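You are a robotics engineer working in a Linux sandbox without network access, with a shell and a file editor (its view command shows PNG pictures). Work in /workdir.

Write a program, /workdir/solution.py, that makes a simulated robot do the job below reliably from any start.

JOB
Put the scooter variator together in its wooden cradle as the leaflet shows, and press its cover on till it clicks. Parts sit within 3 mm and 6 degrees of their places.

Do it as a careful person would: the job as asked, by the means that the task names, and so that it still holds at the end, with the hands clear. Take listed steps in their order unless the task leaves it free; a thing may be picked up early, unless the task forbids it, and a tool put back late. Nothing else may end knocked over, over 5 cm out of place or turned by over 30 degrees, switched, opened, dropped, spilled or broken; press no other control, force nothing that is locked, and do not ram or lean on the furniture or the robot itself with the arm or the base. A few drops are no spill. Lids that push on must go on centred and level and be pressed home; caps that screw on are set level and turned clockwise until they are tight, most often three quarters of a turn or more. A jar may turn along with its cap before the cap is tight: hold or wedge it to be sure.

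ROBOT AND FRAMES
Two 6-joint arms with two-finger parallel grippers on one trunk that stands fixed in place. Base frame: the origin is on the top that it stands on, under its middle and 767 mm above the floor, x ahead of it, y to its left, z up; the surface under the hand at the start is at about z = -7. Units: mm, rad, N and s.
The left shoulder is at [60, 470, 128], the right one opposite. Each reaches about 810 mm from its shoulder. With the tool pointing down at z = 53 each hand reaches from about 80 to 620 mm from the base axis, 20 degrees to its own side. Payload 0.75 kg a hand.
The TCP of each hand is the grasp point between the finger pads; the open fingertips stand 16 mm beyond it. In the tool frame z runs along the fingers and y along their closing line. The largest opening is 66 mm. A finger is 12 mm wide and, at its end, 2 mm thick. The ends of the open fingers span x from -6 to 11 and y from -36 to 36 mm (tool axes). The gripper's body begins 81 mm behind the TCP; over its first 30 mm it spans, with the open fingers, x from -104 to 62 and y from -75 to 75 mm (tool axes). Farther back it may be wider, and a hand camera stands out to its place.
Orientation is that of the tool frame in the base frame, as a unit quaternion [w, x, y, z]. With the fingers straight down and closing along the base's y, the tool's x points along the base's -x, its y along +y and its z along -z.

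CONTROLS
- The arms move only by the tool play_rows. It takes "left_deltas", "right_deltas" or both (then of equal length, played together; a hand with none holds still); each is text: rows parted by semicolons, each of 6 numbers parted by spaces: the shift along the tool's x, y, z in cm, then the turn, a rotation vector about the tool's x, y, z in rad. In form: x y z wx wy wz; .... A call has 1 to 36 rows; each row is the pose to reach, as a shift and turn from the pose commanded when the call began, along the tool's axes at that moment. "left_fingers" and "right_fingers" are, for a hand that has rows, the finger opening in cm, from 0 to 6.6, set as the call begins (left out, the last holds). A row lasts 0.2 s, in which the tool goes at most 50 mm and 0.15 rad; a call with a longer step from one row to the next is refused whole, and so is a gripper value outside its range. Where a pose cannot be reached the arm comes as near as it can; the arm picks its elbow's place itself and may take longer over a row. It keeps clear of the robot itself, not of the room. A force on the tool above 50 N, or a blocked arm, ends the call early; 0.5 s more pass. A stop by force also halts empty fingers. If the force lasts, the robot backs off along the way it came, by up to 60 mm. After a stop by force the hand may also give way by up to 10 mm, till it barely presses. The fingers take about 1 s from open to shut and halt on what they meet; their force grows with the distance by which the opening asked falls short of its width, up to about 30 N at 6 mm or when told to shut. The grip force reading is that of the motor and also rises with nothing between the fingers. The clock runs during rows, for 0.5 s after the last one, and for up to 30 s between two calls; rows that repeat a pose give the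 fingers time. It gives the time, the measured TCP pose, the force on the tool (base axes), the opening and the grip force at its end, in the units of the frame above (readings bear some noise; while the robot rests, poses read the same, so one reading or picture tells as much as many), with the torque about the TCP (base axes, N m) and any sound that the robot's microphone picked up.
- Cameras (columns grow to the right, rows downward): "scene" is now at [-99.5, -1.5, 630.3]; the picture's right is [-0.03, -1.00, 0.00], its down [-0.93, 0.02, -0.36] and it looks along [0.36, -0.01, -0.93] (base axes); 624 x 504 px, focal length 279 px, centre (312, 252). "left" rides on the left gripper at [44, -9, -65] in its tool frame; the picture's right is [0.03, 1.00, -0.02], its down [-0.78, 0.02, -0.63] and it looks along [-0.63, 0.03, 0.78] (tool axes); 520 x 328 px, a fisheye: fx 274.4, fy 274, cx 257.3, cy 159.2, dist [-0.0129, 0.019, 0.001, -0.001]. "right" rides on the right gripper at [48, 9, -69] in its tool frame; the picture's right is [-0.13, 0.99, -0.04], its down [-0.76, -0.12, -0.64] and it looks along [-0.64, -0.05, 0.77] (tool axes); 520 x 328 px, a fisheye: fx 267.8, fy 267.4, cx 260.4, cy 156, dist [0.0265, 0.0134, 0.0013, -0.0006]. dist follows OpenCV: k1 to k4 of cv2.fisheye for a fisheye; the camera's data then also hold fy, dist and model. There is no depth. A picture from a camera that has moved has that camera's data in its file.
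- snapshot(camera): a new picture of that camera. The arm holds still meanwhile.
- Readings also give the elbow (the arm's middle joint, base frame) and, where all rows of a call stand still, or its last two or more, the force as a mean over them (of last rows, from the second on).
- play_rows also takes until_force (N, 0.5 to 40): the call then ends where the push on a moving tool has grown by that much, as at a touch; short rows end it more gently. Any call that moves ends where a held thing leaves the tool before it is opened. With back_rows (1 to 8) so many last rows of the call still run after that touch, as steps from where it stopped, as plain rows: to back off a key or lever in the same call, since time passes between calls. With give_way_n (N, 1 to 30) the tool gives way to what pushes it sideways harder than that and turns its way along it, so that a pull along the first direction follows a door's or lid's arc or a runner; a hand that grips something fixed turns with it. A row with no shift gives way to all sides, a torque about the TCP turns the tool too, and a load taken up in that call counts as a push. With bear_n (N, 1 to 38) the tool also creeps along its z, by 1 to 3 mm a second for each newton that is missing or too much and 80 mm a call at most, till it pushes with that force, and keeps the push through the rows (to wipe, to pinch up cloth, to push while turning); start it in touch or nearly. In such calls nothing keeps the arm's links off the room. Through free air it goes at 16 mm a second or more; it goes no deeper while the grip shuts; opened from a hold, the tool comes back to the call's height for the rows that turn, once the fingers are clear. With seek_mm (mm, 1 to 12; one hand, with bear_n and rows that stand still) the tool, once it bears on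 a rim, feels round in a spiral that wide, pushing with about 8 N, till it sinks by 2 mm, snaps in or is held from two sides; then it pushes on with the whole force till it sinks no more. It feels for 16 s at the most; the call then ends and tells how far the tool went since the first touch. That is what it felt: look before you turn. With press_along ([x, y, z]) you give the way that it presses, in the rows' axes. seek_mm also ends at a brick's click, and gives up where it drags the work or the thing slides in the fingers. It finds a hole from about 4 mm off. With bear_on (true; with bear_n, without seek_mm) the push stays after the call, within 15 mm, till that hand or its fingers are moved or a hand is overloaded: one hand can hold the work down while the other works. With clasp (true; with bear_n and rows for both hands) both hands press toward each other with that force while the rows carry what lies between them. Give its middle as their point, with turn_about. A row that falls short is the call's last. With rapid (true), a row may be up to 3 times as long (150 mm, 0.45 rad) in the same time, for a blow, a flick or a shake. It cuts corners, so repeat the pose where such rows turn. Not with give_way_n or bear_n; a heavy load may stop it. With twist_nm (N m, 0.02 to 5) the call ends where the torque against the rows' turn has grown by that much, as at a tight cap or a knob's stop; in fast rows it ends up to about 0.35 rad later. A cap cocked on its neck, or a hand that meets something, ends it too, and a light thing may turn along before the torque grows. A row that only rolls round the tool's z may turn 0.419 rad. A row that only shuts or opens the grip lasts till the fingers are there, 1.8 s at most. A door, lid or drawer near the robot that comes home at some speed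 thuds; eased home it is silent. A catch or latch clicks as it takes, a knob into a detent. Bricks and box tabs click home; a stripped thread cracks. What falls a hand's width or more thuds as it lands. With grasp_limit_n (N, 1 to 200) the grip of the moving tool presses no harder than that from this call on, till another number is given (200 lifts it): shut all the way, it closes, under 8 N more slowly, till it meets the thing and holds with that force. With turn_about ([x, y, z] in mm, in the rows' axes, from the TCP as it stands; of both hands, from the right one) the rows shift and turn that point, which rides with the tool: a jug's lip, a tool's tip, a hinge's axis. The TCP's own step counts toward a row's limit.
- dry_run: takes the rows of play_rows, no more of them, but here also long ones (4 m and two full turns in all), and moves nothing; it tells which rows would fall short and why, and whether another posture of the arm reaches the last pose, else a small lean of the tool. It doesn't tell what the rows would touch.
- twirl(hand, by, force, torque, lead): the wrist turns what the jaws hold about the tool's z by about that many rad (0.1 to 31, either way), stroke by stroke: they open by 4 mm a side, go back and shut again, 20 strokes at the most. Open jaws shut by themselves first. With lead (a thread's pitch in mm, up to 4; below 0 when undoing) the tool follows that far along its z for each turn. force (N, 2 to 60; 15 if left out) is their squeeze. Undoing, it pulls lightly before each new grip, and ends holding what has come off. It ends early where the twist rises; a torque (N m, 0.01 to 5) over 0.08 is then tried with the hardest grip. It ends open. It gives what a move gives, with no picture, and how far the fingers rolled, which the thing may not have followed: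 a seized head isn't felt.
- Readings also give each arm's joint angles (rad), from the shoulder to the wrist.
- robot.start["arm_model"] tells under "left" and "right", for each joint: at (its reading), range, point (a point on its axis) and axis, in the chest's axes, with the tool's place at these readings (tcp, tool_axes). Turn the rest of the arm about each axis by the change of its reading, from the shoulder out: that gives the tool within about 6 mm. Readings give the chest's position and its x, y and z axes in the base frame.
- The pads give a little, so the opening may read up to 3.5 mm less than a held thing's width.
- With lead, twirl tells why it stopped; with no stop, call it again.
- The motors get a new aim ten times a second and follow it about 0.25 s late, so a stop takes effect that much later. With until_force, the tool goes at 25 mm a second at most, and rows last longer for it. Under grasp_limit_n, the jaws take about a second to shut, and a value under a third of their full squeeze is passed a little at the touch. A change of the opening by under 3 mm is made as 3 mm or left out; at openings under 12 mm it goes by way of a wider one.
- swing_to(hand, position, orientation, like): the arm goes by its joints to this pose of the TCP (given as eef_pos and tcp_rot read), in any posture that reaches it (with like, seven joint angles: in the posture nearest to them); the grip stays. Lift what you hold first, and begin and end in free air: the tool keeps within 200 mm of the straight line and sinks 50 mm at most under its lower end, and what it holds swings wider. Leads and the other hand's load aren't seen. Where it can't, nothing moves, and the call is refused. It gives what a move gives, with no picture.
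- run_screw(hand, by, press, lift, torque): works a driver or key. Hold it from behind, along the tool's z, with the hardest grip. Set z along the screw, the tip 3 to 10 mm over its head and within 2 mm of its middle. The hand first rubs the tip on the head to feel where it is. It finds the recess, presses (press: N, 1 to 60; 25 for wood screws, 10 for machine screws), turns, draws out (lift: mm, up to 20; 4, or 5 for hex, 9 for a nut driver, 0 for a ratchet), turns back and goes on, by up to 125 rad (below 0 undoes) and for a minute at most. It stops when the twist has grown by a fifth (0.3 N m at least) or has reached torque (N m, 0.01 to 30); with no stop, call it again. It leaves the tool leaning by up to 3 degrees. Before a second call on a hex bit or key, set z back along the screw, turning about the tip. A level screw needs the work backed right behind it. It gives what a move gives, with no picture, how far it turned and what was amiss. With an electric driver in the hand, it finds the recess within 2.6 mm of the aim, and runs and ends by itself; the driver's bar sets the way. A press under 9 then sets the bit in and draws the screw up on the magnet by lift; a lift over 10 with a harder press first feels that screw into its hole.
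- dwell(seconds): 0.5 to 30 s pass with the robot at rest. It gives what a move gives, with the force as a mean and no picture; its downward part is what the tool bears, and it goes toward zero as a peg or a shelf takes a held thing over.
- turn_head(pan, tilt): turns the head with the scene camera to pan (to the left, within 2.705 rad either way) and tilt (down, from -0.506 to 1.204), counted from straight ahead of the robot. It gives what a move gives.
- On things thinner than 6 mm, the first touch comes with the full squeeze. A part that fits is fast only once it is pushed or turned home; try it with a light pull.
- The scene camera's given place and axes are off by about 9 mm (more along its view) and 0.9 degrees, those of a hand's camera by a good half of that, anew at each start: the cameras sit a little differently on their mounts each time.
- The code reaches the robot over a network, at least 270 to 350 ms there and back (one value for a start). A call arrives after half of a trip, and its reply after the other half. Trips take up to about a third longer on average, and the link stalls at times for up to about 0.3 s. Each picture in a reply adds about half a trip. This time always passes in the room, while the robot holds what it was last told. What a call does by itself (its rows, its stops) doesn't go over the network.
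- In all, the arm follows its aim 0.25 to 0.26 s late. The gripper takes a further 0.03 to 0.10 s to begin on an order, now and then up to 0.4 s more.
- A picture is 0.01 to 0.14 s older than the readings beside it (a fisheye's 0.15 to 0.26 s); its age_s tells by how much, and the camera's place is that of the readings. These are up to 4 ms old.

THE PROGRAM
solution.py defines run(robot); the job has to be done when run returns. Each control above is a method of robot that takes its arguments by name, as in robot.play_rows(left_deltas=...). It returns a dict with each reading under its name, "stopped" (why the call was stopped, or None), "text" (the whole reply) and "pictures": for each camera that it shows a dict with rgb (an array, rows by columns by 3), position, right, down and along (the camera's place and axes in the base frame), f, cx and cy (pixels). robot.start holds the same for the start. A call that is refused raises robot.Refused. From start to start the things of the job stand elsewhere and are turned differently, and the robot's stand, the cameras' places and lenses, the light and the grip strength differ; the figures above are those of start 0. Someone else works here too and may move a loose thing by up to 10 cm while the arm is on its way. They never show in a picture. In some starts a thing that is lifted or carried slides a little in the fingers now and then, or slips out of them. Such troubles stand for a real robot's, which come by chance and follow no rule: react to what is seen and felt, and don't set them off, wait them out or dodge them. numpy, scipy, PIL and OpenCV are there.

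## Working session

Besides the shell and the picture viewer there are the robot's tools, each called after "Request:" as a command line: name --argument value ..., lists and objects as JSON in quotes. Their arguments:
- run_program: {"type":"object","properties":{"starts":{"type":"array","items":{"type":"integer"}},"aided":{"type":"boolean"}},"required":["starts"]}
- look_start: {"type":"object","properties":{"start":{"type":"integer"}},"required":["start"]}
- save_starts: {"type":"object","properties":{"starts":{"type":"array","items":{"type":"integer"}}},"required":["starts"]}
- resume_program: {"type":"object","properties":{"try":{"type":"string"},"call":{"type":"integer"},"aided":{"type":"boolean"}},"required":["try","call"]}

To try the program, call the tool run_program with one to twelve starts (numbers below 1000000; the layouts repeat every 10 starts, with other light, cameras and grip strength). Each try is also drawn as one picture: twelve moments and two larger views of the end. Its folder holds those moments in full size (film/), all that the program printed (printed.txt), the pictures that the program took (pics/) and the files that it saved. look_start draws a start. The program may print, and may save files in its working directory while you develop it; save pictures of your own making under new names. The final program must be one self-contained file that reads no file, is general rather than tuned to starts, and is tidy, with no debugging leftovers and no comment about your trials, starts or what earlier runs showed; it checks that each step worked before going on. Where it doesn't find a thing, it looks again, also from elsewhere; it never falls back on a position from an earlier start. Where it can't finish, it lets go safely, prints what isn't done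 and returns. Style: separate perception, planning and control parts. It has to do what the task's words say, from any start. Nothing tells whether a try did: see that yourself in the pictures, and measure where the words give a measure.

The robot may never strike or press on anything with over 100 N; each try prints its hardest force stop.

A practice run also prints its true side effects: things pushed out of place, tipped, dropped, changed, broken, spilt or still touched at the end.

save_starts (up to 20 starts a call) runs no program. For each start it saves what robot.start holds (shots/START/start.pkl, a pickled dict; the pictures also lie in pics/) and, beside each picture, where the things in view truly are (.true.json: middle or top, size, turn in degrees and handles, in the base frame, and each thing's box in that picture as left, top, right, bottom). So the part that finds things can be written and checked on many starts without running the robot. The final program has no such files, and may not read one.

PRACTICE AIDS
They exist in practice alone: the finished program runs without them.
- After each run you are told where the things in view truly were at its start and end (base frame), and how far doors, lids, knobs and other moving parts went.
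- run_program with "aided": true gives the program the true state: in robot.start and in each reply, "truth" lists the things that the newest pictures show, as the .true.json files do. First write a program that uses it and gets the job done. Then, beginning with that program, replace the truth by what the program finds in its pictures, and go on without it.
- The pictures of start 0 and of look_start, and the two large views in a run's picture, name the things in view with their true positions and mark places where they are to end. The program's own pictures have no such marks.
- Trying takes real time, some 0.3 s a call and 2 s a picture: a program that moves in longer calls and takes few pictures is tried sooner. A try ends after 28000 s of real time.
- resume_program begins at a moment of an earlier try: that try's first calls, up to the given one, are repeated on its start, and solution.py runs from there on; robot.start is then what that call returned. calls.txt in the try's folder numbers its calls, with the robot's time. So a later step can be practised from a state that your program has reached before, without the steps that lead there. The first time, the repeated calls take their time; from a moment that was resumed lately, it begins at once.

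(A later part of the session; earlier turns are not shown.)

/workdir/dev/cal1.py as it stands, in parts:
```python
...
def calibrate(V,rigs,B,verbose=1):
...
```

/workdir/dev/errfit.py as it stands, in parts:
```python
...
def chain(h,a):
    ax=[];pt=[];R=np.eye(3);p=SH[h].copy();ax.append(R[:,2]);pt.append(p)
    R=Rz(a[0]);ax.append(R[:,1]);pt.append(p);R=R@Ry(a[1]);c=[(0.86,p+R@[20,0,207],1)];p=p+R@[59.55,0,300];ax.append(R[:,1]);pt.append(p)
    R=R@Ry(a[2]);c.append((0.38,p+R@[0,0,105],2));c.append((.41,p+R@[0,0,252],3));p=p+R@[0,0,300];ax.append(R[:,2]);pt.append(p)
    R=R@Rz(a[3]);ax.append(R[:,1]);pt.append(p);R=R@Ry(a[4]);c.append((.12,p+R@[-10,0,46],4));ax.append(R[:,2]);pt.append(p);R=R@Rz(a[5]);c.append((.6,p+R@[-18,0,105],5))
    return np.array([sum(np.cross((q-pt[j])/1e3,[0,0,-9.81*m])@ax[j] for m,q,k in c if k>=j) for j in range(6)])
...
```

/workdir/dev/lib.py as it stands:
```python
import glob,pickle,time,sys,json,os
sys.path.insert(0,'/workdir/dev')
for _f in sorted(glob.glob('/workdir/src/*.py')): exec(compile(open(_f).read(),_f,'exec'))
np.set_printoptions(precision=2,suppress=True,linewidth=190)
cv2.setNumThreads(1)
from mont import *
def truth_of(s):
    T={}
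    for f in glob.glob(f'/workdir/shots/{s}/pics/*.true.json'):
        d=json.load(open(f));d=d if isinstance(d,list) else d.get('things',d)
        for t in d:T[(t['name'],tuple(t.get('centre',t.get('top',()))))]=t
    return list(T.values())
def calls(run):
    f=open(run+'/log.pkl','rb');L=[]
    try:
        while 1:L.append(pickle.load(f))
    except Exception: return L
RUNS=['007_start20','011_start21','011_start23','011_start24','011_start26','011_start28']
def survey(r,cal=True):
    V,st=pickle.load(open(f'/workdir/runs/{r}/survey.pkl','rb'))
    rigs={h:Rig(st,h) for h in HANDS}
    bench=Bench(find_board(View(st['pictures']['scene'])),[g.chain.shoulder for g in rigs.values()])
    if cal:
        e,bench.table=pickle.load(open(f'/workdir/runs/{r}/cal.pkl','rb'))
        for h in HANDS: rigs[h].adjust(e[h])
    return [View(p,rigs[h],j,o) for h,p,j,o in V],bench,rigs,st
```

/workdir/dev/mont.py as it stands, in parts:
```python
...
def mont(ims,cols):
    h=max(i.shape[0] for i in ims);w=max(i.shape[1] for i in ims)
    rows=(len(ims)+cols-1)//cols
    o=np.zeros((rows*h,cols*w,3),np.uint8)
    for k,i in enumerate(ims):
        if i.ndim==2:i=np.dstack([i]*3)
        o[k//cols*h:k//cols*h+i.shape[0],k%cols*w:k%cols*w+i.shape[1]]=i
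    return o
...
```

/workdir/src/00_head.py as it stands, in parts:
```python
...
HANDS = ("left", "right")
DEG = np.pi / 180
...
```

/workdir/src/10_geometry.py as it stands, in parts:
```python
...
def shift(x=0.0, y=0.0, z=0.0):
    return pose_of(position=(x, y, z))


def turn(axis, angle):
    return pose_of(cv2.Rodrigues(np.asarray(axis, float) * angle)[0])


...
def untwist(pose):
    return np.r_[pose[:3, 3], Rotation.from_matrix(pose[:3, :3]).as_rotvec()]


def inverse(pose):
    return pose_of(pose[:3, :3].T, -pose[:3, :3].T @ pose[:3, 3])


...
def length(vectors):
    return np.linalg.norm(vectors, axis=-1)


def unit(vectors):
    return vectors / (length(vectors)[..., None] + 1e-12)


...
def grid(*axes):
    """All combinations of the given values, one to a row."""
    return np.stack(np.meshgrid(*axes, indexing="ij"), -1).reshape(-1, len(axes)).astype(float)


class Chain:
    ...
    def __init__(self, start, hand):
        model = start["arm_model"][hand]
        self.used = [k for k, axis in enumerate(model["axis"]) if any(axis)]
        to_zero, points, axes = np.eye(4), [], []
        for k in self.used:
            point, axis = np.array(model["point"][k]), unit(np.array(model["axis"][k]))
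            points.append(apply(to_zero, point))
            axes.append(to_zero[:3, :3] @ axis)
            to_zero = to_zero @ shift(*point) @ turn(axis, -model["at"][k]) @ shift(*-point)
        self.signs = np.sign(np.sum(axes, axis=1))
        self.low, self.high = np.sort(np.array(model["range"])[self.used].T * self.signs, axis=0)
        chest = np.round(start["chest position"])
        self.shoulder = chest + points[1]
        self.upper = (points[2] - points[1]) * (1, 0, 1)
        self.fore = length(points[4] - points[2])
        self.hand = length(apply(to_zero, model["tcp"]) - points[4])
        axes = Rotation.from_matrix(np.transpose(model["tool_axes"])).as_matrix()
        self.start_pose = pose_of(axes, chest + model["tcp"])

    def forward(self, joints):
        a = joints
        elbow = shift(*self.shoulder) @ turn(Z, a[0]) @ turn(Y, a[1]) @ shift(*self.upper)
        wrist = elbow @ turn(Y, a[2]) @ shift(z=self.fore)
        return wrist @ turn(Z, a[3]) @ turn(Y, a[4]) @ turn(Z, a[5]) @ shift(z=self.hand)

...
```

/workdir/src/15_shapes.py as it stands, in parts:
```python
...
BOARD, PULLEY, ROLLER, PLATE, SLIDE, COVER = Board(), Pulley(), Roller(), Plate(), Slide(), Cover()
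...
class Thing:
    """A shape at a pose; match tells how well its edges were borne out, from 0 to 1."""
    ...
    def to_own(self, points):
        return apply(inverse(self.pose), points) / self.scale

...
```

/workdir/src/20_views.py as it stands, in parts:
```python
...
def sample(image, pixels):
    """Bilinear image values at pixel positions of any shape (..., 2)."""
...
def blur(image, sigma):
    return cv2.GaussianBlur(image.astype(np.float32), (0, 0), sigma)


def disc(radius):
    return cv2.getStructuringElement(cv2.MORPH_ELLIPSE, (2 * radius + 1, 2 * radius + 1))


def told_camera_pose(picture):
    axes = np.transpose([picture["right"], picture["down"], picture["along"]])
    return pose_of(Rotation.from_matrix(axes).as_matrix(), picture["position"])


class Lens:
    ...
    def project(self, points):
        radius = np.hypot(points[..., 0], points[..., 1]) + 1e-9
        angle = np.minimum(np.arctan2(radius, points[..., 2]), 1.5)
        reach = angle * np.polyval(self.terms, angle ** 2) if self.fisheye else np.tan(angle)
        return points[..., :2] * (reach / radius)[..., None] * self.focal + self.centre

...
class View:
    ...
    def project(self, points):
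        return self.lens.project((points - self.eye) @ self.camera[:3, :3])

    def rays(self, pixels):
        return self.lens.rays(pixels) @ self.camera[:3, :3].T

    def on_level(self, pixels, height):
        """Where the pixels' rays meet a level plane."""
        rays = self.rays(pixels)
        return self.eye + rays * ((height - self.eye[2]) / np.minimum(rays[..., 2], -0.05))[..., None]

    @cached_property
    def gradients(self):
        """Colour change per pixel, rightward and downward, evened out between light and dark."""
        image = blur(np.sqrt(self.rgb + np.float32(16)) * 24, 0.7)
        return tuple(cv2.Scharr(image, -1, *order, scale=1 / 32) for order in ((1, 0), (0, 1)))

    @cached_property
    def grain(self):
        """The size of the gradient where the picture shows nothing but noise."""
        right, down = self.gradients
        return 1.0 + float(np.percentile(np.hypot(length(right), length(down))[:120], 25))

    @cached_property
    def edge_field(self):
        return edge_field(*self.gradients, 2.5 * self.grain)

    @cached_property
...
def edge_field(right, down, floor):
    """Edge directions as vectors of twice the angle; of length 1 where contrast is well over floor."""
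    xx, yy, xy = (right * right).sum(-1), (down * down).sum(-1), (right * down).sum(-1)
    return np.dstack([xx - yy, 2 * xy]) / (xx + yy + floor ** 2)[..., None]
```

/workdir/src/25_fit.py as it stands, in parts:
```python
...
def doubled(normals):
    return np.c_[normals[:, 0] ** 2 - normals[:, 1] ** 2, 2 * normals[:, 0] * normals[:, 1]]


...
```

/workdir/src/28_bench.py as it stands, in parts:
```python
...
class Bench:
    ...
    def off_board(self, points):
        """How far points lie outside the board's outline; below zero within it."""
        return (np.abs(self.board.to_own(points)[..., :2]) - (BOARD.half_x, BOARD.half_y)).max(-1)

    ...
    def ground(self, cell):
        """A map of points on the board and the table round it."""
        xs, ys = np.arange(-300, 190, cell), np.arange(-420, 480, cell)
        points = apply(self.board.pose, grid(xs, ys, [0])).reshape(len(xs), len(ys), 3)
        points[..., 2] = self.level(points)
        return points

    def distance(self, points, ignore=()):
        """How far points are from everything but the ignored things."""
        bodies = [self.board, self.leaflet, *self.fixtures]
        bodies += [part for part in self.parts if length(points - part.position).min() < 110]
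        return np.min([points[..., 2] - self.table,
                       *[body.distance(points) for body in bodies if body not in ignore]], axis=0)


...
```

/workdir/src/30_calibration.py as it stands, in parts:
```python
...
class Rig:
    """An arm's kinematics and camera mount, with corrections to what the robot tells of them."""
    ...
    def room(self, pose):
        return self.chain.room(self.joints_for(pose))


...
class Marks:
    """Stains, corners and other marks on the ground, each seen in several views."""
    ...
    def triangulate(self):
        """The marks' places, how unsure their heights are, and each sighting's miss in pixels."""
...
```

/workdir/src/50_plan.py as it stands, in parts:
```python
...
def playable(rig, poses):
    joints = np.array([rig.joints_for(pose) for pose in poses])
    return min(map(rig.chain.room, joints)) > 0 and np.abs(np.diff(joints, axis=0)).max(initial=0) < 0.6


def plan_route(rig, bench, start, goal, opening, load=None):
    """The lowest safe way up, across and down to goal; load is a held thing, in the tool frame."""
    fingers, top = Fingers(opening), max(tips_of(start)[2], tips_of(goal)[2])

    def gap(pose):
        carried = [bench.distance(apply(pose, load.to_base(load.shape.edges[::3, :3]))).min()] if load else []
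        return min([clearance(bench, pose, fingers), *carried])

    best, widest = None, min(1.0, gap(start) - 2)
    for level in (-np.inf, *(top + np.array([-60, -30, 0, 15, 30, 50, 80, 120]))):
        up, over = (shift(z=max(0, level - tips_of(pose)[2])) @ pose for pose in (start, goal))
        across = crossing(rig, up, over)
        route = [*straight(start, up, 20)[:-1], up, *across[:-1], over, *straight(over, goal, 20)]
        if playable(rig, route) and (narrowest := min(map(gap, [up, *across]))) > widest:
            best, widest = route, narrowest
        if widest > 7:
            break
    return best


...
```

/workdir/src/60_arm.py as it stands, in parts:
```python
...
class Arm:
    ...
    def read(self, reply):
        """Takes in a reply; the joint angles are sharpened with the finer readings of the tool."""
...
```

```bash
cd /workdir; export OMP_NUM_THREADS=1 OPENBLAS_NUM_THREADS=1; python - <<'E'
s=open('src/50_plan.py').read()
s=s.replace('''    return min(map(rig.chain.room, joints)) > 0 and np.abs(np.diff(joints, axis=0)).max(initial=0) < 0.6
''','''    rooms = [rig.chain.room(angles) for angles in joints]
    return min(rooms) >= min(0, rooms[0]) and np.abs(np.diff(joints, axis=0)).max(initial=0) < 0.6
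''')
s=s.replace("if playable(rig, route) and","if playable(rig, [start, *route]) and")
open('src/50_plan.py','w').write(s)
s=open('src/20_views.py').read()
s=s.replace('''    @cached_property
    def gradients(self):
        """Colour change per pixel, rightward and downward, evened out between light and dark."""
        image = blur(np.sqrt(self.rgb + np.float32(16)) * 24, 0.7)
        return tuple(cv2.Scharr(image, -1, *order, scale=1 / 32) for order in ((1, 0), (0, 1)))
''','''    @cached_property
    def evened(self):
        """The picture with its contrast evened out between light and dark."""
        return np.sqrt(self.rgb + np.float32(16)) * 24

    @cached_property
    def gradients(self):
        return gradients(self.evened, 0.7)
''')
s=s.replace('''def disc(radius):''','''def gradients(image, sigma):
    """Colour change per pixel, rightward and downward."""
    soft = blur(image, sigma)
    return [cv2.Scharr(soft, -1, *order, scale=1 / 32) for order in ((1, 0), (0, 1))]


def disc(radius):''')
open('src/20_views.py','w').write(s)
E
cat > src/35_find.py <<'E'
# ======================================================================================
# Perception: finding the parts
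# ======================================================================================

def overhead(views, points):
    """Colours and edge field of the views merged on a map; what lies at its points comes out sharp."""
    colours, edges = (np.zeros((*points.shape[:2], depth), np.float32) for depth in (3, 2))
    total = 1e-6
    for view in views:
        pixels, sight = view.project(points), view.eye - points
        weight = np.clip(unit(sight)[..., 2] - 0.4, 0, 1) * (200 / length(sight)) ** 4
        weight = np.float32(weight * (sample(view.clear, pixels) > 0.99))[..., None]
        image = sample(view.evened, pixels)
        colours += weight * image
        edges += weight * edge_field(*gradients(image, 0.6), 2.5 * view.grain)
        total = total + weight
    return colours / total, edges / (total + 0.03)


def roundness(edges, radius, width):
    """For each cell of an edge field, the share of a circle round it that runs along edges."""
    steps = np.arange(-int(radius + 2 * width), int(radius + 2 * width) + 1)
    spokes = grid(steps, steps)[:, ::-1]
    band = np.exp(-0.5 * ((length(spokes) - radius) / width) ** 2)
    kernels = (doubled(unit(spokes)).T * band / band.sum()).reshape(2, len(steps), len(steps))
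    return sum(cv2.filter2D(edges[..., k], -1, kernels[k]) for k in (0, 1))


def peaks(score, points, floor, spacing):
    """The points at which a map's score is highest within spacing cells, best first."""
    found = (score > floor) & (score == cv2.dilate(score, disc(spacing)))
    return points[found][np.argsort(-score[found])]


E
cat >> dev/lib.py <<'E'
RUNS+=['012_start%d'%s for s in (31,32,33,34,35,36,38,39,50,53,60)]
def named(st,n): return [t for t in st['truth'] if n in t['name']]
def par(f,items):
    import multiprocessing as mp
    with mp.get_context('fork').Pool(2) as p: return p.map(f,items,1)
E
cat > dev/t.py <<'E'
from lib import *
def f(r):
    views,bench,rigs,st=survey(r)
    T=named(st,'board')[0]
    bench.board=Thing(BOARD,shift(*T['centre'][:2],bench.table+11)@turn(Z,(T['yaw']+90)*DEG),T['size'][0]/534)
    g=bench.ground(1.25)+(0,0,13.5)
    c,e=overhead(views,g)
    ro=roundness(e,7.5/1.25,1.0)
    ye=blur(c[...,:2].min(2)-c[...,2],2.5);ye=ye-cv2.morphologyEx(ye,cv2.MORPH_OPEN,disc(12))
    wh=c.min(2);wh=blur(wh,2.5)-blur(wh,7)
    out=r+' tab %.1f %s'%(bench.table,T['foot_top_z'][0])
    for n,sc in(('roller',np.maximum(ro,0)*ye),('slide',np.maximum(ro,0)*np.sqrt(np.maximum(wh,0)))):
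        P=peaks(sc,np.dstack([g,sc,ro,ye,wh]),0,6);TT=np.array([t['centre'] for t in named(st,n)])
        P=P[np.min([b.distance(P[:,:3]) for b in [bench.leaflet]+bench.fixtures],0)>0][:10]
        out+='\n   '+' '.join(('*' if length(TT[:,:2]-p[:2]).min()<6 else '')+'%.1f(%.2f,%.0f)'%(p[3],p[4],p[5 if n=='roller' else 6]) for p in P[(4 if n=='roller' else 0):(9 if n=='roller' else 7)])
    return out
print('\n'.join(par(f,RUNS)))
E
python dev/t.py
```

```text
007_start20 tab -7.2 -7.0
   *68.0(0.51,132) *64.8(0.53,123) 14.7(0.47,31) 9.1(0.36,25) 5.2(0.20,26)
   *3.2(0.43,53) 1.8(0.48,14) 1.5(0.46,11) 1.5(0.40,13) 1.3(0.43,9) 1.2(0.47,6) 1.2(0.19,39)
011_start21 tab -1.2 -1.0
   *61.9(0.52,119) *60.3(0.49,122) 11.7(0.47,25) 9.7(0.49,20) 7.5(0.56,13)
   *3.7(0.51,52) *3.1(0.47,43) 1.6(0.48,12) 1.5(0.22,50) 1.4(0.42,11) 1.3(0.45,8) 1.2(0.23,26)
011_start23 tab -4.0 -2.0
   *64.7(0.56,115) *64.3(0.58,110) 7.5(0.30,25) 5.0(0.61,8) 4.2(0.18,24)
   *3.6(0.45,62) *2.8(0.44,39) 2.3(0.51,20) 2.1(0.50,17) *2.0(0.41,25) 2.0(0.51,16) 1.8(0.49,13)
011_start24 tab -7.9 -8.0
   *69.1(0.48,142) *66.7(0.51,130) 16.9(0.50,34) 11.1(0.42,26) 5.9(0.19,31)
   *3.6(0.50,51) *2.9(0.42,47) *2.9(0.45,42) 2.0(0.53,14) 1.8(0.48,14) 1.6(0.41,14) 1.3(0.37,12)
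011_start26 tab -4.2 -5.0
   *81.2(0.52,157) *60.1(0.41,147) 19.9(0.48,41) 18.3(0.52,35) 14.1(0.49,29)
   *3.7(0.45,67) *3.2(0.52,39) 3.0(0.48,37) 1.6(0.47,12) 1.5(0.41,14) 1.4(0.40,11) 1.0(0.21,21)
011_start28 tab -5.9 -6.0
   *58.4(0.51,114) *56.3(0.51,111) 17.8(0.46,39) 8.3(0.50,17) 7.9(0.56,14)
   *3.9(0.50,61) 3.5(0.46,57) 2.7(0.54,24) 2.6(0.57,21) 2.4(0.51,22) 2.3(0.52,19) *2.2(0.40,30)
012_start31 tab -1.2 -1.0
   *72.6(0.49,147) *67.0(0.50,135) 12.3(0.46,27) 10.9(0.47,23) 8.9(0.58,15)
   *3.1(0.47,43) *2.5(0.46,30) 1.9(0.27,52) 1.1(0.19,37) 1.1(0.17,40) 1.0(0.20,24) 0.9(0.41,5)
012_start32 tab -9.3 -10.0
   *70.8(0.52,137) *64.8(0.47,138) 15.5(0.46,33) 12.9(0.31,41) 12.1(0.51,24)
   *3.4(0.50,48) *2.8(0.45,39) 1.5(0.44,11) 1.4(0.45,10) *1.4(0.32,19) 1.3(0.20,41) 1.2(0.42,8)
012_start33 tab -4.8 -2.0
   *68.4(0.57,121) *65.3(0.54,121) 6.7(0.32,21) 5.5(0.54,10) 5.4(0.26,21)
   *3.3(0.44,59) *2.3(0.42,30) 1.4(0.20,49) *1.3(0.34,15) 1.2(0.23,29) 1.2(0.23,26) 1.1(0.20,29)
012_start34 tab -8.9 -8.0
   *71.5(0.47,152) *65.6(0.47,139) 13.0(0.47,28) 9.0(0.40,22) 6.2(0.19,32)
   *2.5(0.42,36) 2.2(0.40,30) 1.3(0.25,26) 1.2(0.44,7) 1.1(0.28,17) 1.1(0.21,28) 1.0(0.19,29)
012_start35 tab -8.0 -7.0
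   *65.6(0.51,129) *62.0(0.51,123) 13.9(0.45,31) 9.3(0.24,38) 8.9(0.44,20)
   *3.3(0.42,61) *3.1(0.44,49) *2.8(0.42,45) 2.1(0.49,18) 2.0(0.52,15) 1.9(0.27,51) 1.9(0.49,15)
012_start36 tab -6.0 -5.0
   *87.3(0.53,163) *69.6(0.44,158) 17.6(0.47,37) 17.0(0.49,35) 10.4(0.48,22)
   *3.7(0.47,61) *3.0(0.49,39) 2.6(0.44,34) 1.2(0.23,28) 1.0(0.20,25) 1.0(0.21,22) 1.0(0.15,41)
012_start38 tab -5.5 -6.0
   *56.5(0.50,114) *55.0(0.50,109) 17.6(0.46,39) 8.7(0.52,17) 8.5(0.46,18)
   3.5(0.43,66) *3.2(0.46,50) *2.5(0.45,31) 1.8(0.52,13) 1.7(0.52,11) 1.6(0.52,10) 1.4(0.42,12)
012_start39 tab -6.1 -7.0
   *51.5(0.44,116) *50.1(0.44,113) 18.9(0.47,40) 16.6(0.44,37) 7.8(0.30,26)
   *3.4(0.45,59) *3.3(0.44,54) 2.8(0.55,25) *1.8(0.37,24) 1.7(0.24,50) 1.7(0.42,16) 1.6(0.43,14)
012_start50 tab -6.8 -7.0
   *66.8(0.54,125) *66.3(0.53,125) 17.1(0.49,35) 14.2(0.40,36) 9.5(0.59,16)
   *3.5(0.50,50) *3.3(0.47,49) 2.2(0.51,18) 2.0(0.50,15) 1.7(0.47,14) 1.7(0.47,14) 1.6(0.44,13)
012_start53 tab -4.9 -2.0
   *62.9(0.50,127) *62.6(0.51,124) 10.1(0.62,16) 7.2(0.26,28) 6.4(0.19,34)
   *4.6(0.49,87) *2.9(0.45,42) 1.7(0.28,36) 1.3(0.45,8) 1.2(0.26,23) 1.2(0.23,26) 1.1(0.23,26)
012_start60 tab -7.3 -7.0
   *71.5(0.50,142) *63.0(0.49,128) 16.0(0.48,33) 13.3(0.42,32) 7.0(0.23,31)
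   *3.6(0.55,43) *3.2(0.48,44) *2.7(0.46,35) 1.4(0.22,40) 1.3(0.39,11) 1.2(0.38,11) 1.1(0.24,23)
```

```bash
cd /workdir; export OMP_NUM_THREADS=1 OPENBLAS_NUM_THREADS=1; cat > dev/t.py <<'E'
from lib import *
def f(r):
    views,bench,rigs,st=survey(r)
    m=Marks(views,bench.ground(.7),3,60)
    for _ in range(4):
        P,u,s=m.triangulate();m.trust=1/np.hypot(1,length(s)/.25)
    g=bench.ground(1.);c,e=overhead(views,g);im=np.clip((c/24)**2-16,0,255).astype(np.uint8)[::-1,::-1,::-1].copy()
    for p,uu in zip(P,u):
        q=bench.board.to_own(p);x,y=int(480-q[1]),int(190-q[0]);d=p[2]-bench.table-(bench.off_board(p)<0)*11
        if uu<1.5: cv2.putText(im,'%.0f'%(d*2),(x-4,y+3),0,.33,(255,0,0) if d<-.5 else (0,0,255) if d>.5 else (0,110,0))
    print(r,st['chest position'],st['chest axes'],np.median(length(s)),[g.chain.shoulder for g in rigs.values()],[(g.chain.upper,g.chain.fore,g.chain.hand) for g in rigs.values()])
    for h in HANDS: print('  ',h,rigs[h].errors*np.repeat([1e3,1e3,1,1e3],3))
    return im
cv2.imwrite('view/a.png',mont(par(f,['012_start33','012_start53','012_start34','012_start39']),2))
E
python dev/t.py
```

```text
(no output)
```

View /workdir/view/a.png

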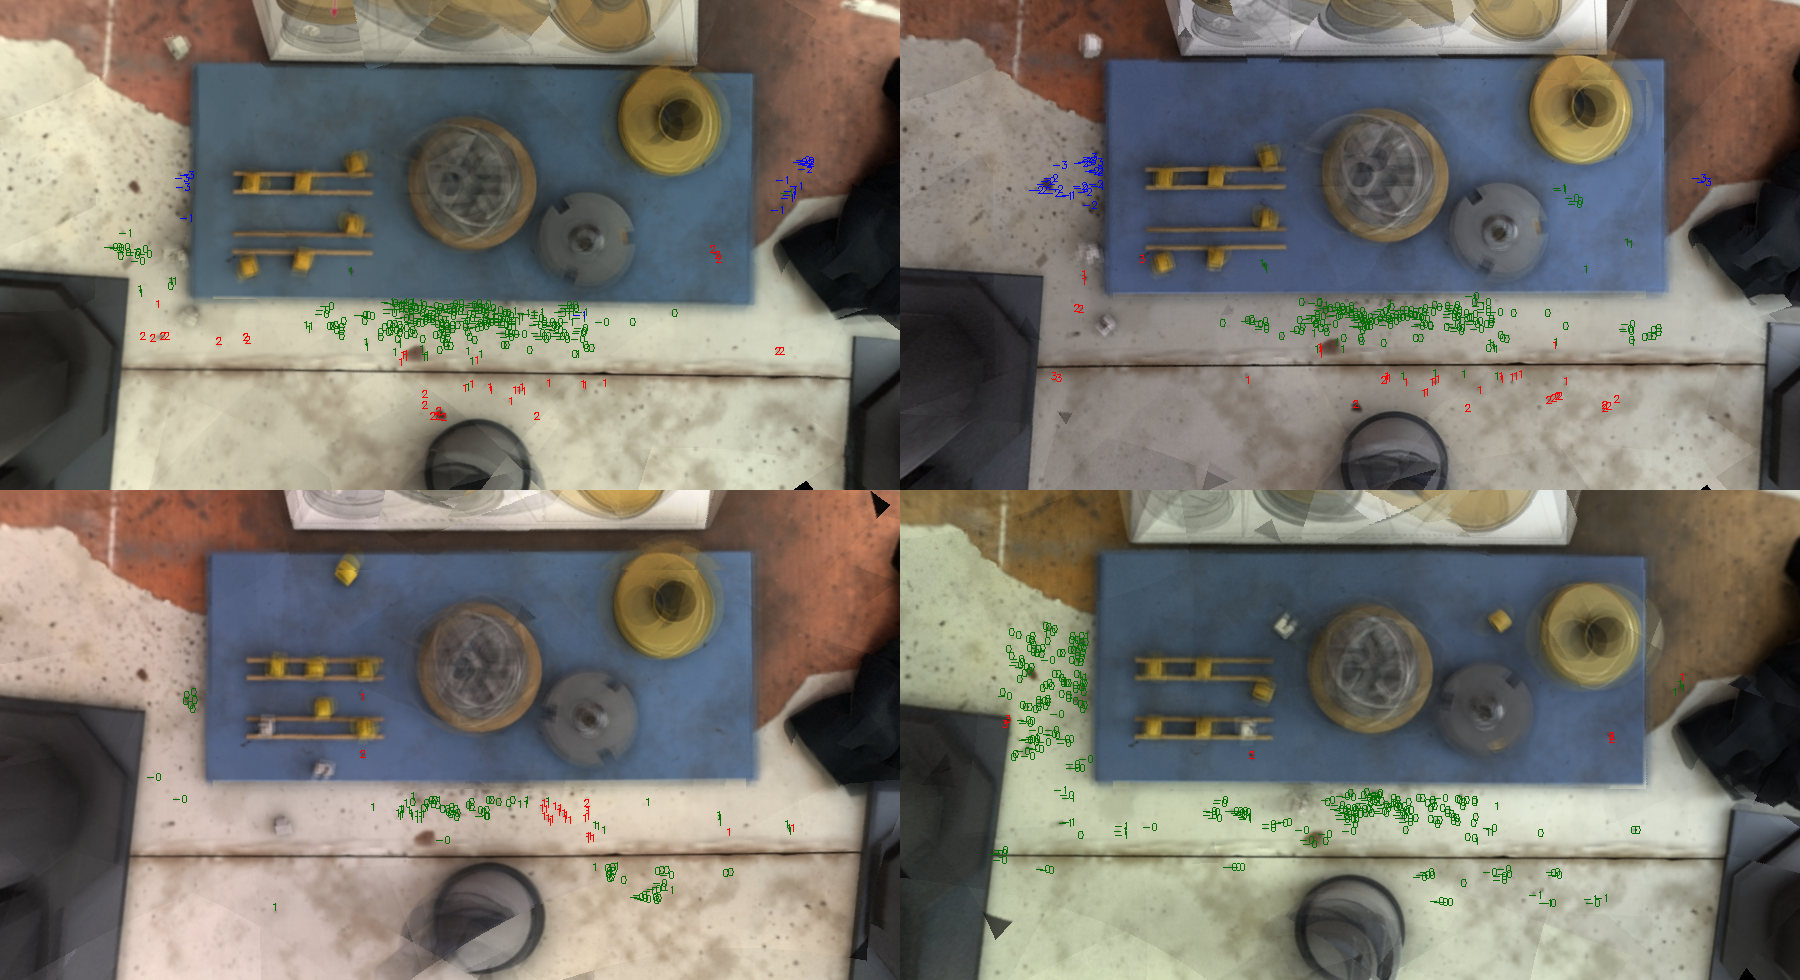

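```bash
cd /workdir; export OMP_NUM_THREADS=1 OPENBLAS_NUM_THREADS=1; cat > dev/t.py <<'E'
from lib import *
np.set_printoptions(precision=2)
for r in RUNS:
    views,bench,rigs,st=survey(r)
    print(r,st['chest position'],st['chest axes'],'%.1f'%(bench.table-named(st,'board')[0]['foot_top_z'][0]),*[rigs[h].errors[:3]*1e3 for h in HANDS])
    if r[-1] in '3':
        for h in HANDS:
            g=rigs[h];print('     ',g.chain.shoulder,g.chain.upper,round(g.chain.fore,2),round(g.chain.hand,2),untwist(inverse(g.chain.forward([v for v in views if v.rig is g][3].joints)@g.told_mount)@told_camera_pose([v for v in views if v.rig is g][3].picture))*np.repeat([1,1e3],3))
E
python dev/t.py
```

```text
007_start20 [0.1, 0.4, 128.0] [[1.0, -0.0004, 0.0], [0.0004, 1.0, 0.0], [0.0, 0.0, 1.0]] -0.2 [ 1.63 -1.37  1.98] [1.45 3.16 2.85]
011_start21 [-0.1, -0.0, 128.1] [[1.0, -0.0003, 0.0], [0.0003, 1.0, 0.0], [0.0, 0.0, 1.0]] -0.2 [-7.88 -1.82  2.67] [-29.64  -2.88  -0.35]
011_start23 [-0.0, 0.0, 128.0] [[1.0, 0.0001, 0.0], [-0.0001, 1.0, 0.0], [0.0, 0.0, 1.0]] -2.0 [ 9.7  11.31  3.62] [0.5  8.67 5.02]
      [ 60. 470. 128.] [ 59.5   -0.   300.07] 299.97 199.73 [-0.12  0.05 -0.23  2.24  0.78 -0.73]
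      [  60. -470.  128.] [ 59.54  -0.   300.01] 299.97 199.73 [-0.24  0.39  0.04  2.   -2.89 -1.56]
011_start24 [-0.1, -0.1, 128.0] [[1.0, -0.0002, 0.0], [0.0002, 1.0, 0.0], [0.0, 0.0, 1.0]] 0.1 [-2.17 -2.34  5.06] [18.   -8.41  6.03]
011_start26 [-0.0, -0.2, 128.0] [[1.0, 0.0, 0.0], [0.0, 1.0, 0.0], [0.0, 0.0, 1.0]] 0.8 [36.87  2.94 -4.15] [ 1.43 -4.29 -6.02]
011_start28 [-0.0, -0.1, 128.0] [[1.0, 0.0, 0.0], [0.0, 1.0, 0.0], [0.0, 0.0, 1.0]] 0.1 [ 9.49 -0.94 -5.25] [ 2.34  7.12 -4.41]
012_start31 [-0.0, 0.1, 128.0] [[1.0, 0.0, 0.0], [0.0, 1.0, 0.0], [0.0, 0.0, 1.0]] -0.2 [-9.16 -2.08  2.53] [-30.01  -2.04   0.26]
012_start32 [-0.1, -0.1, 127.9] [[1.0, 0.0, 0.0], [0.0, 1.0, 0.0], [0.0, 0.0, 1.0]] 0.7 [-39.38   3.15   1.78] [-2.07  2.06 -9.94]
012_start33 [-0.2, 0.1, 127.9] [[1.0, 0.0, 0.0], [0.0, 1.0, 0.0], [0.0, 0.0, 1.0]] -2.8 [ 9.26 14.44  0.98] [ 0.64 10.64  4.54]
      [ 60. 470. 128.] [ 59.52   0.   300.03] 300.06 199.73 [ 0.43 -0.3  -0.03 -1.5   1.26 -0.39]
      [  60. -470.  128.] [ 59.54   0.   300.02] 300.04 199.73 [ 0.14  0.06 -0.03 -1.27  0.14  0.34]
012_start34 [-0.1, -0.0, 127.8] [[1.0, -0.0002, 0.0], [0.0002, 1.0, 0.0], [0.0, 0.0, 1.0]] -0.9 [-5.11 -1.1   7.49] [23.84 -5.97  5.47]
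012_start35 [-0.1, -0.2, 127.9] [[1.0, -0.0002, 0.0], [0.0002, 1.0, 0.0], [0.0, 0.0, 1.0]] -1.0 [-21.2   14.11  -4.37] [-12.82   5.95   4.53]
012_start36 [0.1, -0.0, 128.0] [[1.0, 0.0, 0.0], [0.0, 1.0, 0.0], [0.0, 0.0, 1.0]] -1.0 [33.4   4.23 -1.5 ] [ 3.61 -4.36 -2.28]
012_start38 [0.1, -0.1, 127.9] [[1.0, 0.0, 0.0], [0.0, 1.0, 0.0], [0.0, 0.0, 1.0]] 0.5 [ 9.39 -3.17 -4.03] [ 2.54  5.29 -2.01]
012_start39 [-0.0, -0.0, 128.0] [[1.0, 0.0004, 0.0], [-0.0004, 1.0, 0.0], [0.0, 0.0, 1.0]] 0.9 [-5.67 -4.15  0.77] [ 3.82 -1.15 -7.52]
012_start50 [-0.0, -0.2, 127.9] [[1.0, -0.0004, 0.0], [0.0004, 1.0, 0.0], [0.0, 0.0, 1.0]] 0.2 [ 0.24 -1.45  1.99] [1.97 5.13 1.87]
012_start53 [-0.1, 0.1, 128.1] [[1.0, 0.0, 0.0], [0.0, 1.0, 0.0], [0.0, 0.0, 1.0]] -2.9 [ 8.   13.37  3.03] [ 1.16 11.67  4.3 ]
      [ 60. 470. 128.] [ 59.53   0.   300.02] 300.05 199.83 [ 0.24  0.16  0.12 -0.06  1.19 -0.35]
      [  60. -470.  128.] [ 59.51   0.   300.04] 300.03 199.73 [ 0.2  -0.19  0.41  0.47  0.22  0.83]
012_start60 [0.1, 0.0, 128.1] [[1.0, -0.0004, 0.0], [0.0004, 1.0, 0.0], [0.0, 0.0, 1.0]] -0.3 [ 2.11 -0.76  1.97] [0.97 5.84 1.62]
```

```bash
cd /workdir; export OMP_NUM_THREADS=1 OPENBLAS_NUM_THREADS=1; cat > dev/cal3.py <<'E'
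from lib import *
import lib
def f(a):
    r,ex=a
    Rig.likely_errors=np.r_[np.repeat([0.01, 0.03, 4.0, 0.008], 3),np.repeat([.015*ex[0],4*ex[1],.015*ex[2],.01*ex[3]],[2,3,3,6])+1e-9]
    Rig.likely_errors[0]=.03
    def adjust(s,e):
        e=np.r_[e,np.zeros(26)][:26];s.errors=e;s.mount = shift(*e[6:9]) @ s.told_mount @ turn(e[9:12], 1.0)
        s.base=shift(*(s.chain.shoulder+e[14:17]))@turn([e[12],e[13],0],1)@shift(*-s.chain.shoulder)
    def tool_pose(s,q):
        e=s.errors;d=e[:6]+e[20:26]*(q-(0,0,1.6,0,1.5,0))
        if ex[2]:
            f=np.sin(q[1]+q[2]);w=np.sin(q[1]+q[2]+q[4]);u=np.sin(q[1]+.2)
            d=d+(0,e[17]*(1.4*u+f+.3*w-1.2),e[18]*(f+.3*w-.9),0,e[19]*w,0)
        return s.base@s.chain.forward(q+d)
    Rig.adjust=adjust;Rig.tool_pose=tool_pose
    views,bench,rigs,st=survey(r,False);calibrate(views,bench)
    m=Marks(views,bench.ground(.7),3,60)
    for _ in range(4):
        P,u,s=m.triangulate();m.trust=1/np.hypot(1,length(s)/.25)
    k=np.repeat([1e3,1e3,1,1e3,1e3,1,1e3,1e3],[3,3,3,3,2,3,3,6]);sel=np.r_[0:3,np.arange(12,26)[Rig.likely_errors[12:]>1e-6]]
    np.set_printoptions(precision=1)
    return f"{r} {ex} dtab {bench.table-named(st,'board')[0]['foot_top_z'][0]:.1f} med {np.median(length(s)):.3f} n {len(s)} "+' '.join(str((rigs[h].errors*k)[sel]) for h in HANDS)
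print('\n'.join(par(f,[(r,ex) for r in ['012_start33','012_start53','012_start34','012_start39','012_start35'] for ex in [(0,0,0,0),(1,0,0,0),(1,1,0,0),(0,0,1,0),(0,0,0,1)]])))
E
python dev/cal3.py
```

```text
multiprocessing.pool.RemoteTraceback: 
"""
Traceback (most recent call last):
  File "/workdir/dev/cal3.py", line 17, in f
    views,bench,rigs,st=survey(r,False);calibrate(views,bench)
                                        ~~~~~~~~~^^^^^^^^^^^^^
  File "/workdir/src/30_calibration.py", line 141, in calibrate
    adopt(state)
    ~~~~~^^^^^^^
  File "/workdir/src/30_calibration.py", line 127, in adopt
    for rig, errors in zip(rigs, state[:-1].reshape(-1, 12)):
                                 ~~~~~~~~~~~~~~~~~~^^^^^^^^
ValueError: cannot reshape array of size 52 into shape (12)
"""

The above exception was the direct cause of the following exception:

Traceback (most recent call last):
  File "/workdir/dev/cal3.py", line 24, in <module>
    print('\n'.join(par(f,[(r,ex) for r in ['012_start33','012_start53','012_start34','012_start39','012_start35'] for ex in [(0,0,0,0),(1,0,0,0),(1,1,0,0),(0,0,1,0),(0,0,0,1)]])))
                    ~~~^^^^^^^^^^^^^^^^^^^^^^^^^^^^^^^^^^^^^^^^^^^^^^^^^^^^^^^^^^^^^^^^^^^^^^^^^^^^^^^^^^^^^^^^^^^^^^^^^^^^^^^^^^^^^^^^^^^^^^^^^^^^^^^^^^^^^^^^^^^^^^^^^^^^^^^^^^^
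  File "/workdir/dev/lib.py", line 31, in par
    with mp.get_context('fork').Pool(2) as p: return p.map(f,items,1)
                                                     ~~~~~^^^^^^^^^^^
ValueError: cannot reshape array of size 52 into shape (12)
```

```bash
cd /workdir; export OMP_NUM_THREADS=1 OPENBLAS_NUM_THREADS=1; sed -i 's/state\[:-1\].reshape(-1, 12)/state[:-1].reshape(len(rigs), -1)/' src/30_calibration.py; python dev/cal3.py 2>&1 | tail -30
```

```text
012_start33 (0, 0, 0, 0) dtab -2.8 med 0.153 n 3388 [ 9.3 14.5  1. ] [ 0.6 10.7  4.5]
012_start33 (1, 0, 0, 0) dtab -1.2 med 0.158 n 3593 [  8.9  13.8   1.8  -1.  -13.1] [-0.3  4.9  6.2 -2.  -6.5]
012_start33 (1, 1, 0, 0) dtab -0.6 med 0.143 n 3583 [  8.   15.4   1.1  -3.3 -14.8   0.2   0.6   0.1] [ -0.2   9.9   4.6   2.8 -10.2  -0.2  -0.6  -0.1]
012_start33 (0, 0, 1, 0) dtab -2.2 med 0.144 n 3393 [ 8.8 11.5  2.3  0.8 -0.1  0.7] [ 0.9  8.7  5.6  0.6 -0.  -1.4]
012_start33 (0, 0, 0, 1) dtab -1.8 med 0.125 n 3411 [ 6.  12.6  1.  -2.1 -0.2  0.1  1.7  0.5 -0.5] [-0.5  7.3  8.2  0.6 -0.5 -1.7  1.4  0.6 -0.3]
012_start53 (0, 0, 0, 0) dtab -2.9 med 0.150 n 2908 [ 8.  13.4  3. ] [ 1.1 11.7  4.3]
012_start53 (1, 0, 0, 0) dtab -1.7 med 0.153 n 2786 [  8.2  11.8   3.8   0.4 -10.8] [ 0.7 10.3  4.4 -0.3 -9.1]
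012_start53 (1, 1, 0, 0) dtab -0.9 med 0.136 n 2815 [  7.3  12.5   3.7  -1.9 -12.9   0.1   0.5   0.2] [  0.7  11.9   3.7   2.7 -11.2  -0.1  -0.5  -0.2]
012_start53 (0, 0, 1, 0) dtab -2.1 med 0.144 n 3004 [ 7.7 11.6  3.7  0.9 -3.2 -0.4] [ 1.8  9.8  5.   0.2 -1.8 -1.1]
012_start53 (0, 0, 0, 1) dtab -1.9 med 0.126 n 2901 [ 6.4 11.5  3.1 -1.2  1.8  0.9  0.2  1.9 -0.1] [ 1.7  9.1  6.3 -0.3 -0.1 -0.6  1.4  1.  -0.4]
012_start34 (0, 0, 0, 0) dtab -0.9 med 0.145 n 3024 [-5.5 -1.1  7.5] [24.2 -6.1  5.7]
012_start34 (1, 0, 0, 0) dtab 0.3 med 0.140 n 3046 [ -3.7   3.    7.   -5.1 -10.4] [18.4 -7.4  4.9  1.2  6.2]
012_start34 (1, 1, 0, 0) dtab -0.9 med 0.131 n 3025 [-0.8 -0.6  8.2  0.6 -2.7  0.3 -1.4  0.2] [15.9 -8.1  6.4 -1.7  6.7 -0.3  1.4 -0.2]
012_start34 (0, 0, 1, 0) dtab -1.4 med 0.141 n 2966 [-0.1  0.9  7.  -1.3 -3.9  0.9] [19.1 -3.2  1.5 -3.7 -1.   3. ]
012_start34 (0, 0, 0, 1) dtab -1.4 med 0.138 n 2952 [ 2.  -0.3  5.5  0.9  3.   3.   0.2  0.7 -0.1] [16.  -3.5  1.6  1.4 -0.7  2.6  1.6  0.5  0.1]
012_start39 (0, 0, 0, 0) dtab 0.9 med 0.174 n 2993 [-5.7 -4.2  0.8] [ 3.8 -1.2 -7.4]
012_start39 (1, 0, 0, 0) dtab 1.2 med 0.164 n 2980 [-5.7 -0.8  0.6 -3.7 -0.6] [ 3.2  0.4 -6.6  3.4  2.8]
012_start39 (1, 1, 0, 0) dtab 0.8 med 0.162 n 2970 [-5.3 -1.4  0.5 -2.3  0.5 -0.1 -0.5 -0.1] [ 2.7 -1.8 -5.5  0.7  5.1  0.   0.5  0.1]
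012_start39 (0, 0, 1, 0) dtab 1.1 med 0.154 n 2995 [-5.1 -5.4  1.2 -0.  -5.9  2.9] [  3.8  -2.1  -7.2  -1.  -10.6   2.5]
012_start39 (0, 0, 0, 1) dtab 0.9 med 0.143 n 3027 [-5.2 -4.1  0.2 -0.4  0.5  0.8  1.2  0.3 -0. ] [-2.3 -2.7 -9.1  4.3  7.8  6.   2.8  3.9  0.3]
012_start35 (0, 0, 0, 0) dtab -1.0 med 0.152 n 2951 [-21.2  14.1  -4.4] [-12.8   5.9   4.6]
012_start35 (1, 0, 0, 0) dtab 0.3 med 0.135 n 3029 [-20.6   9.7  -3.2   2.3  -8.1] [-12.6  11.1   4.6   5.2 -11. ]
012_start35 (1, 1, 0, 0) dtab 0.2 med 0.132 n 3063 [-19.1   9.3  -2.9   3.2  -7.1  -0.6  -0.2   0.2] [-11.4  10.4   4.8   4.8 -10.7   0.6   0.1  -0.2]
012_start35 (0, 0, 1, 0) dtab -1.4 med 0.134 n 2968 [-20.9  16.7  -5.6  -0.4  -8.8   1.8] [-12.6   7.2   4.4  -0.6  -7.4   1.3]
012_start35 (0, 0, 0, 1) dtab -1.0 med 0.123 n 2940 [-17.8  12.9  -2.6   1.9   1.5   0.4  -0.3   1.2  -0.5] [-15.    7.5   2.8   1.6   1.2   2.2   4.2   2.1  -0.6]
```

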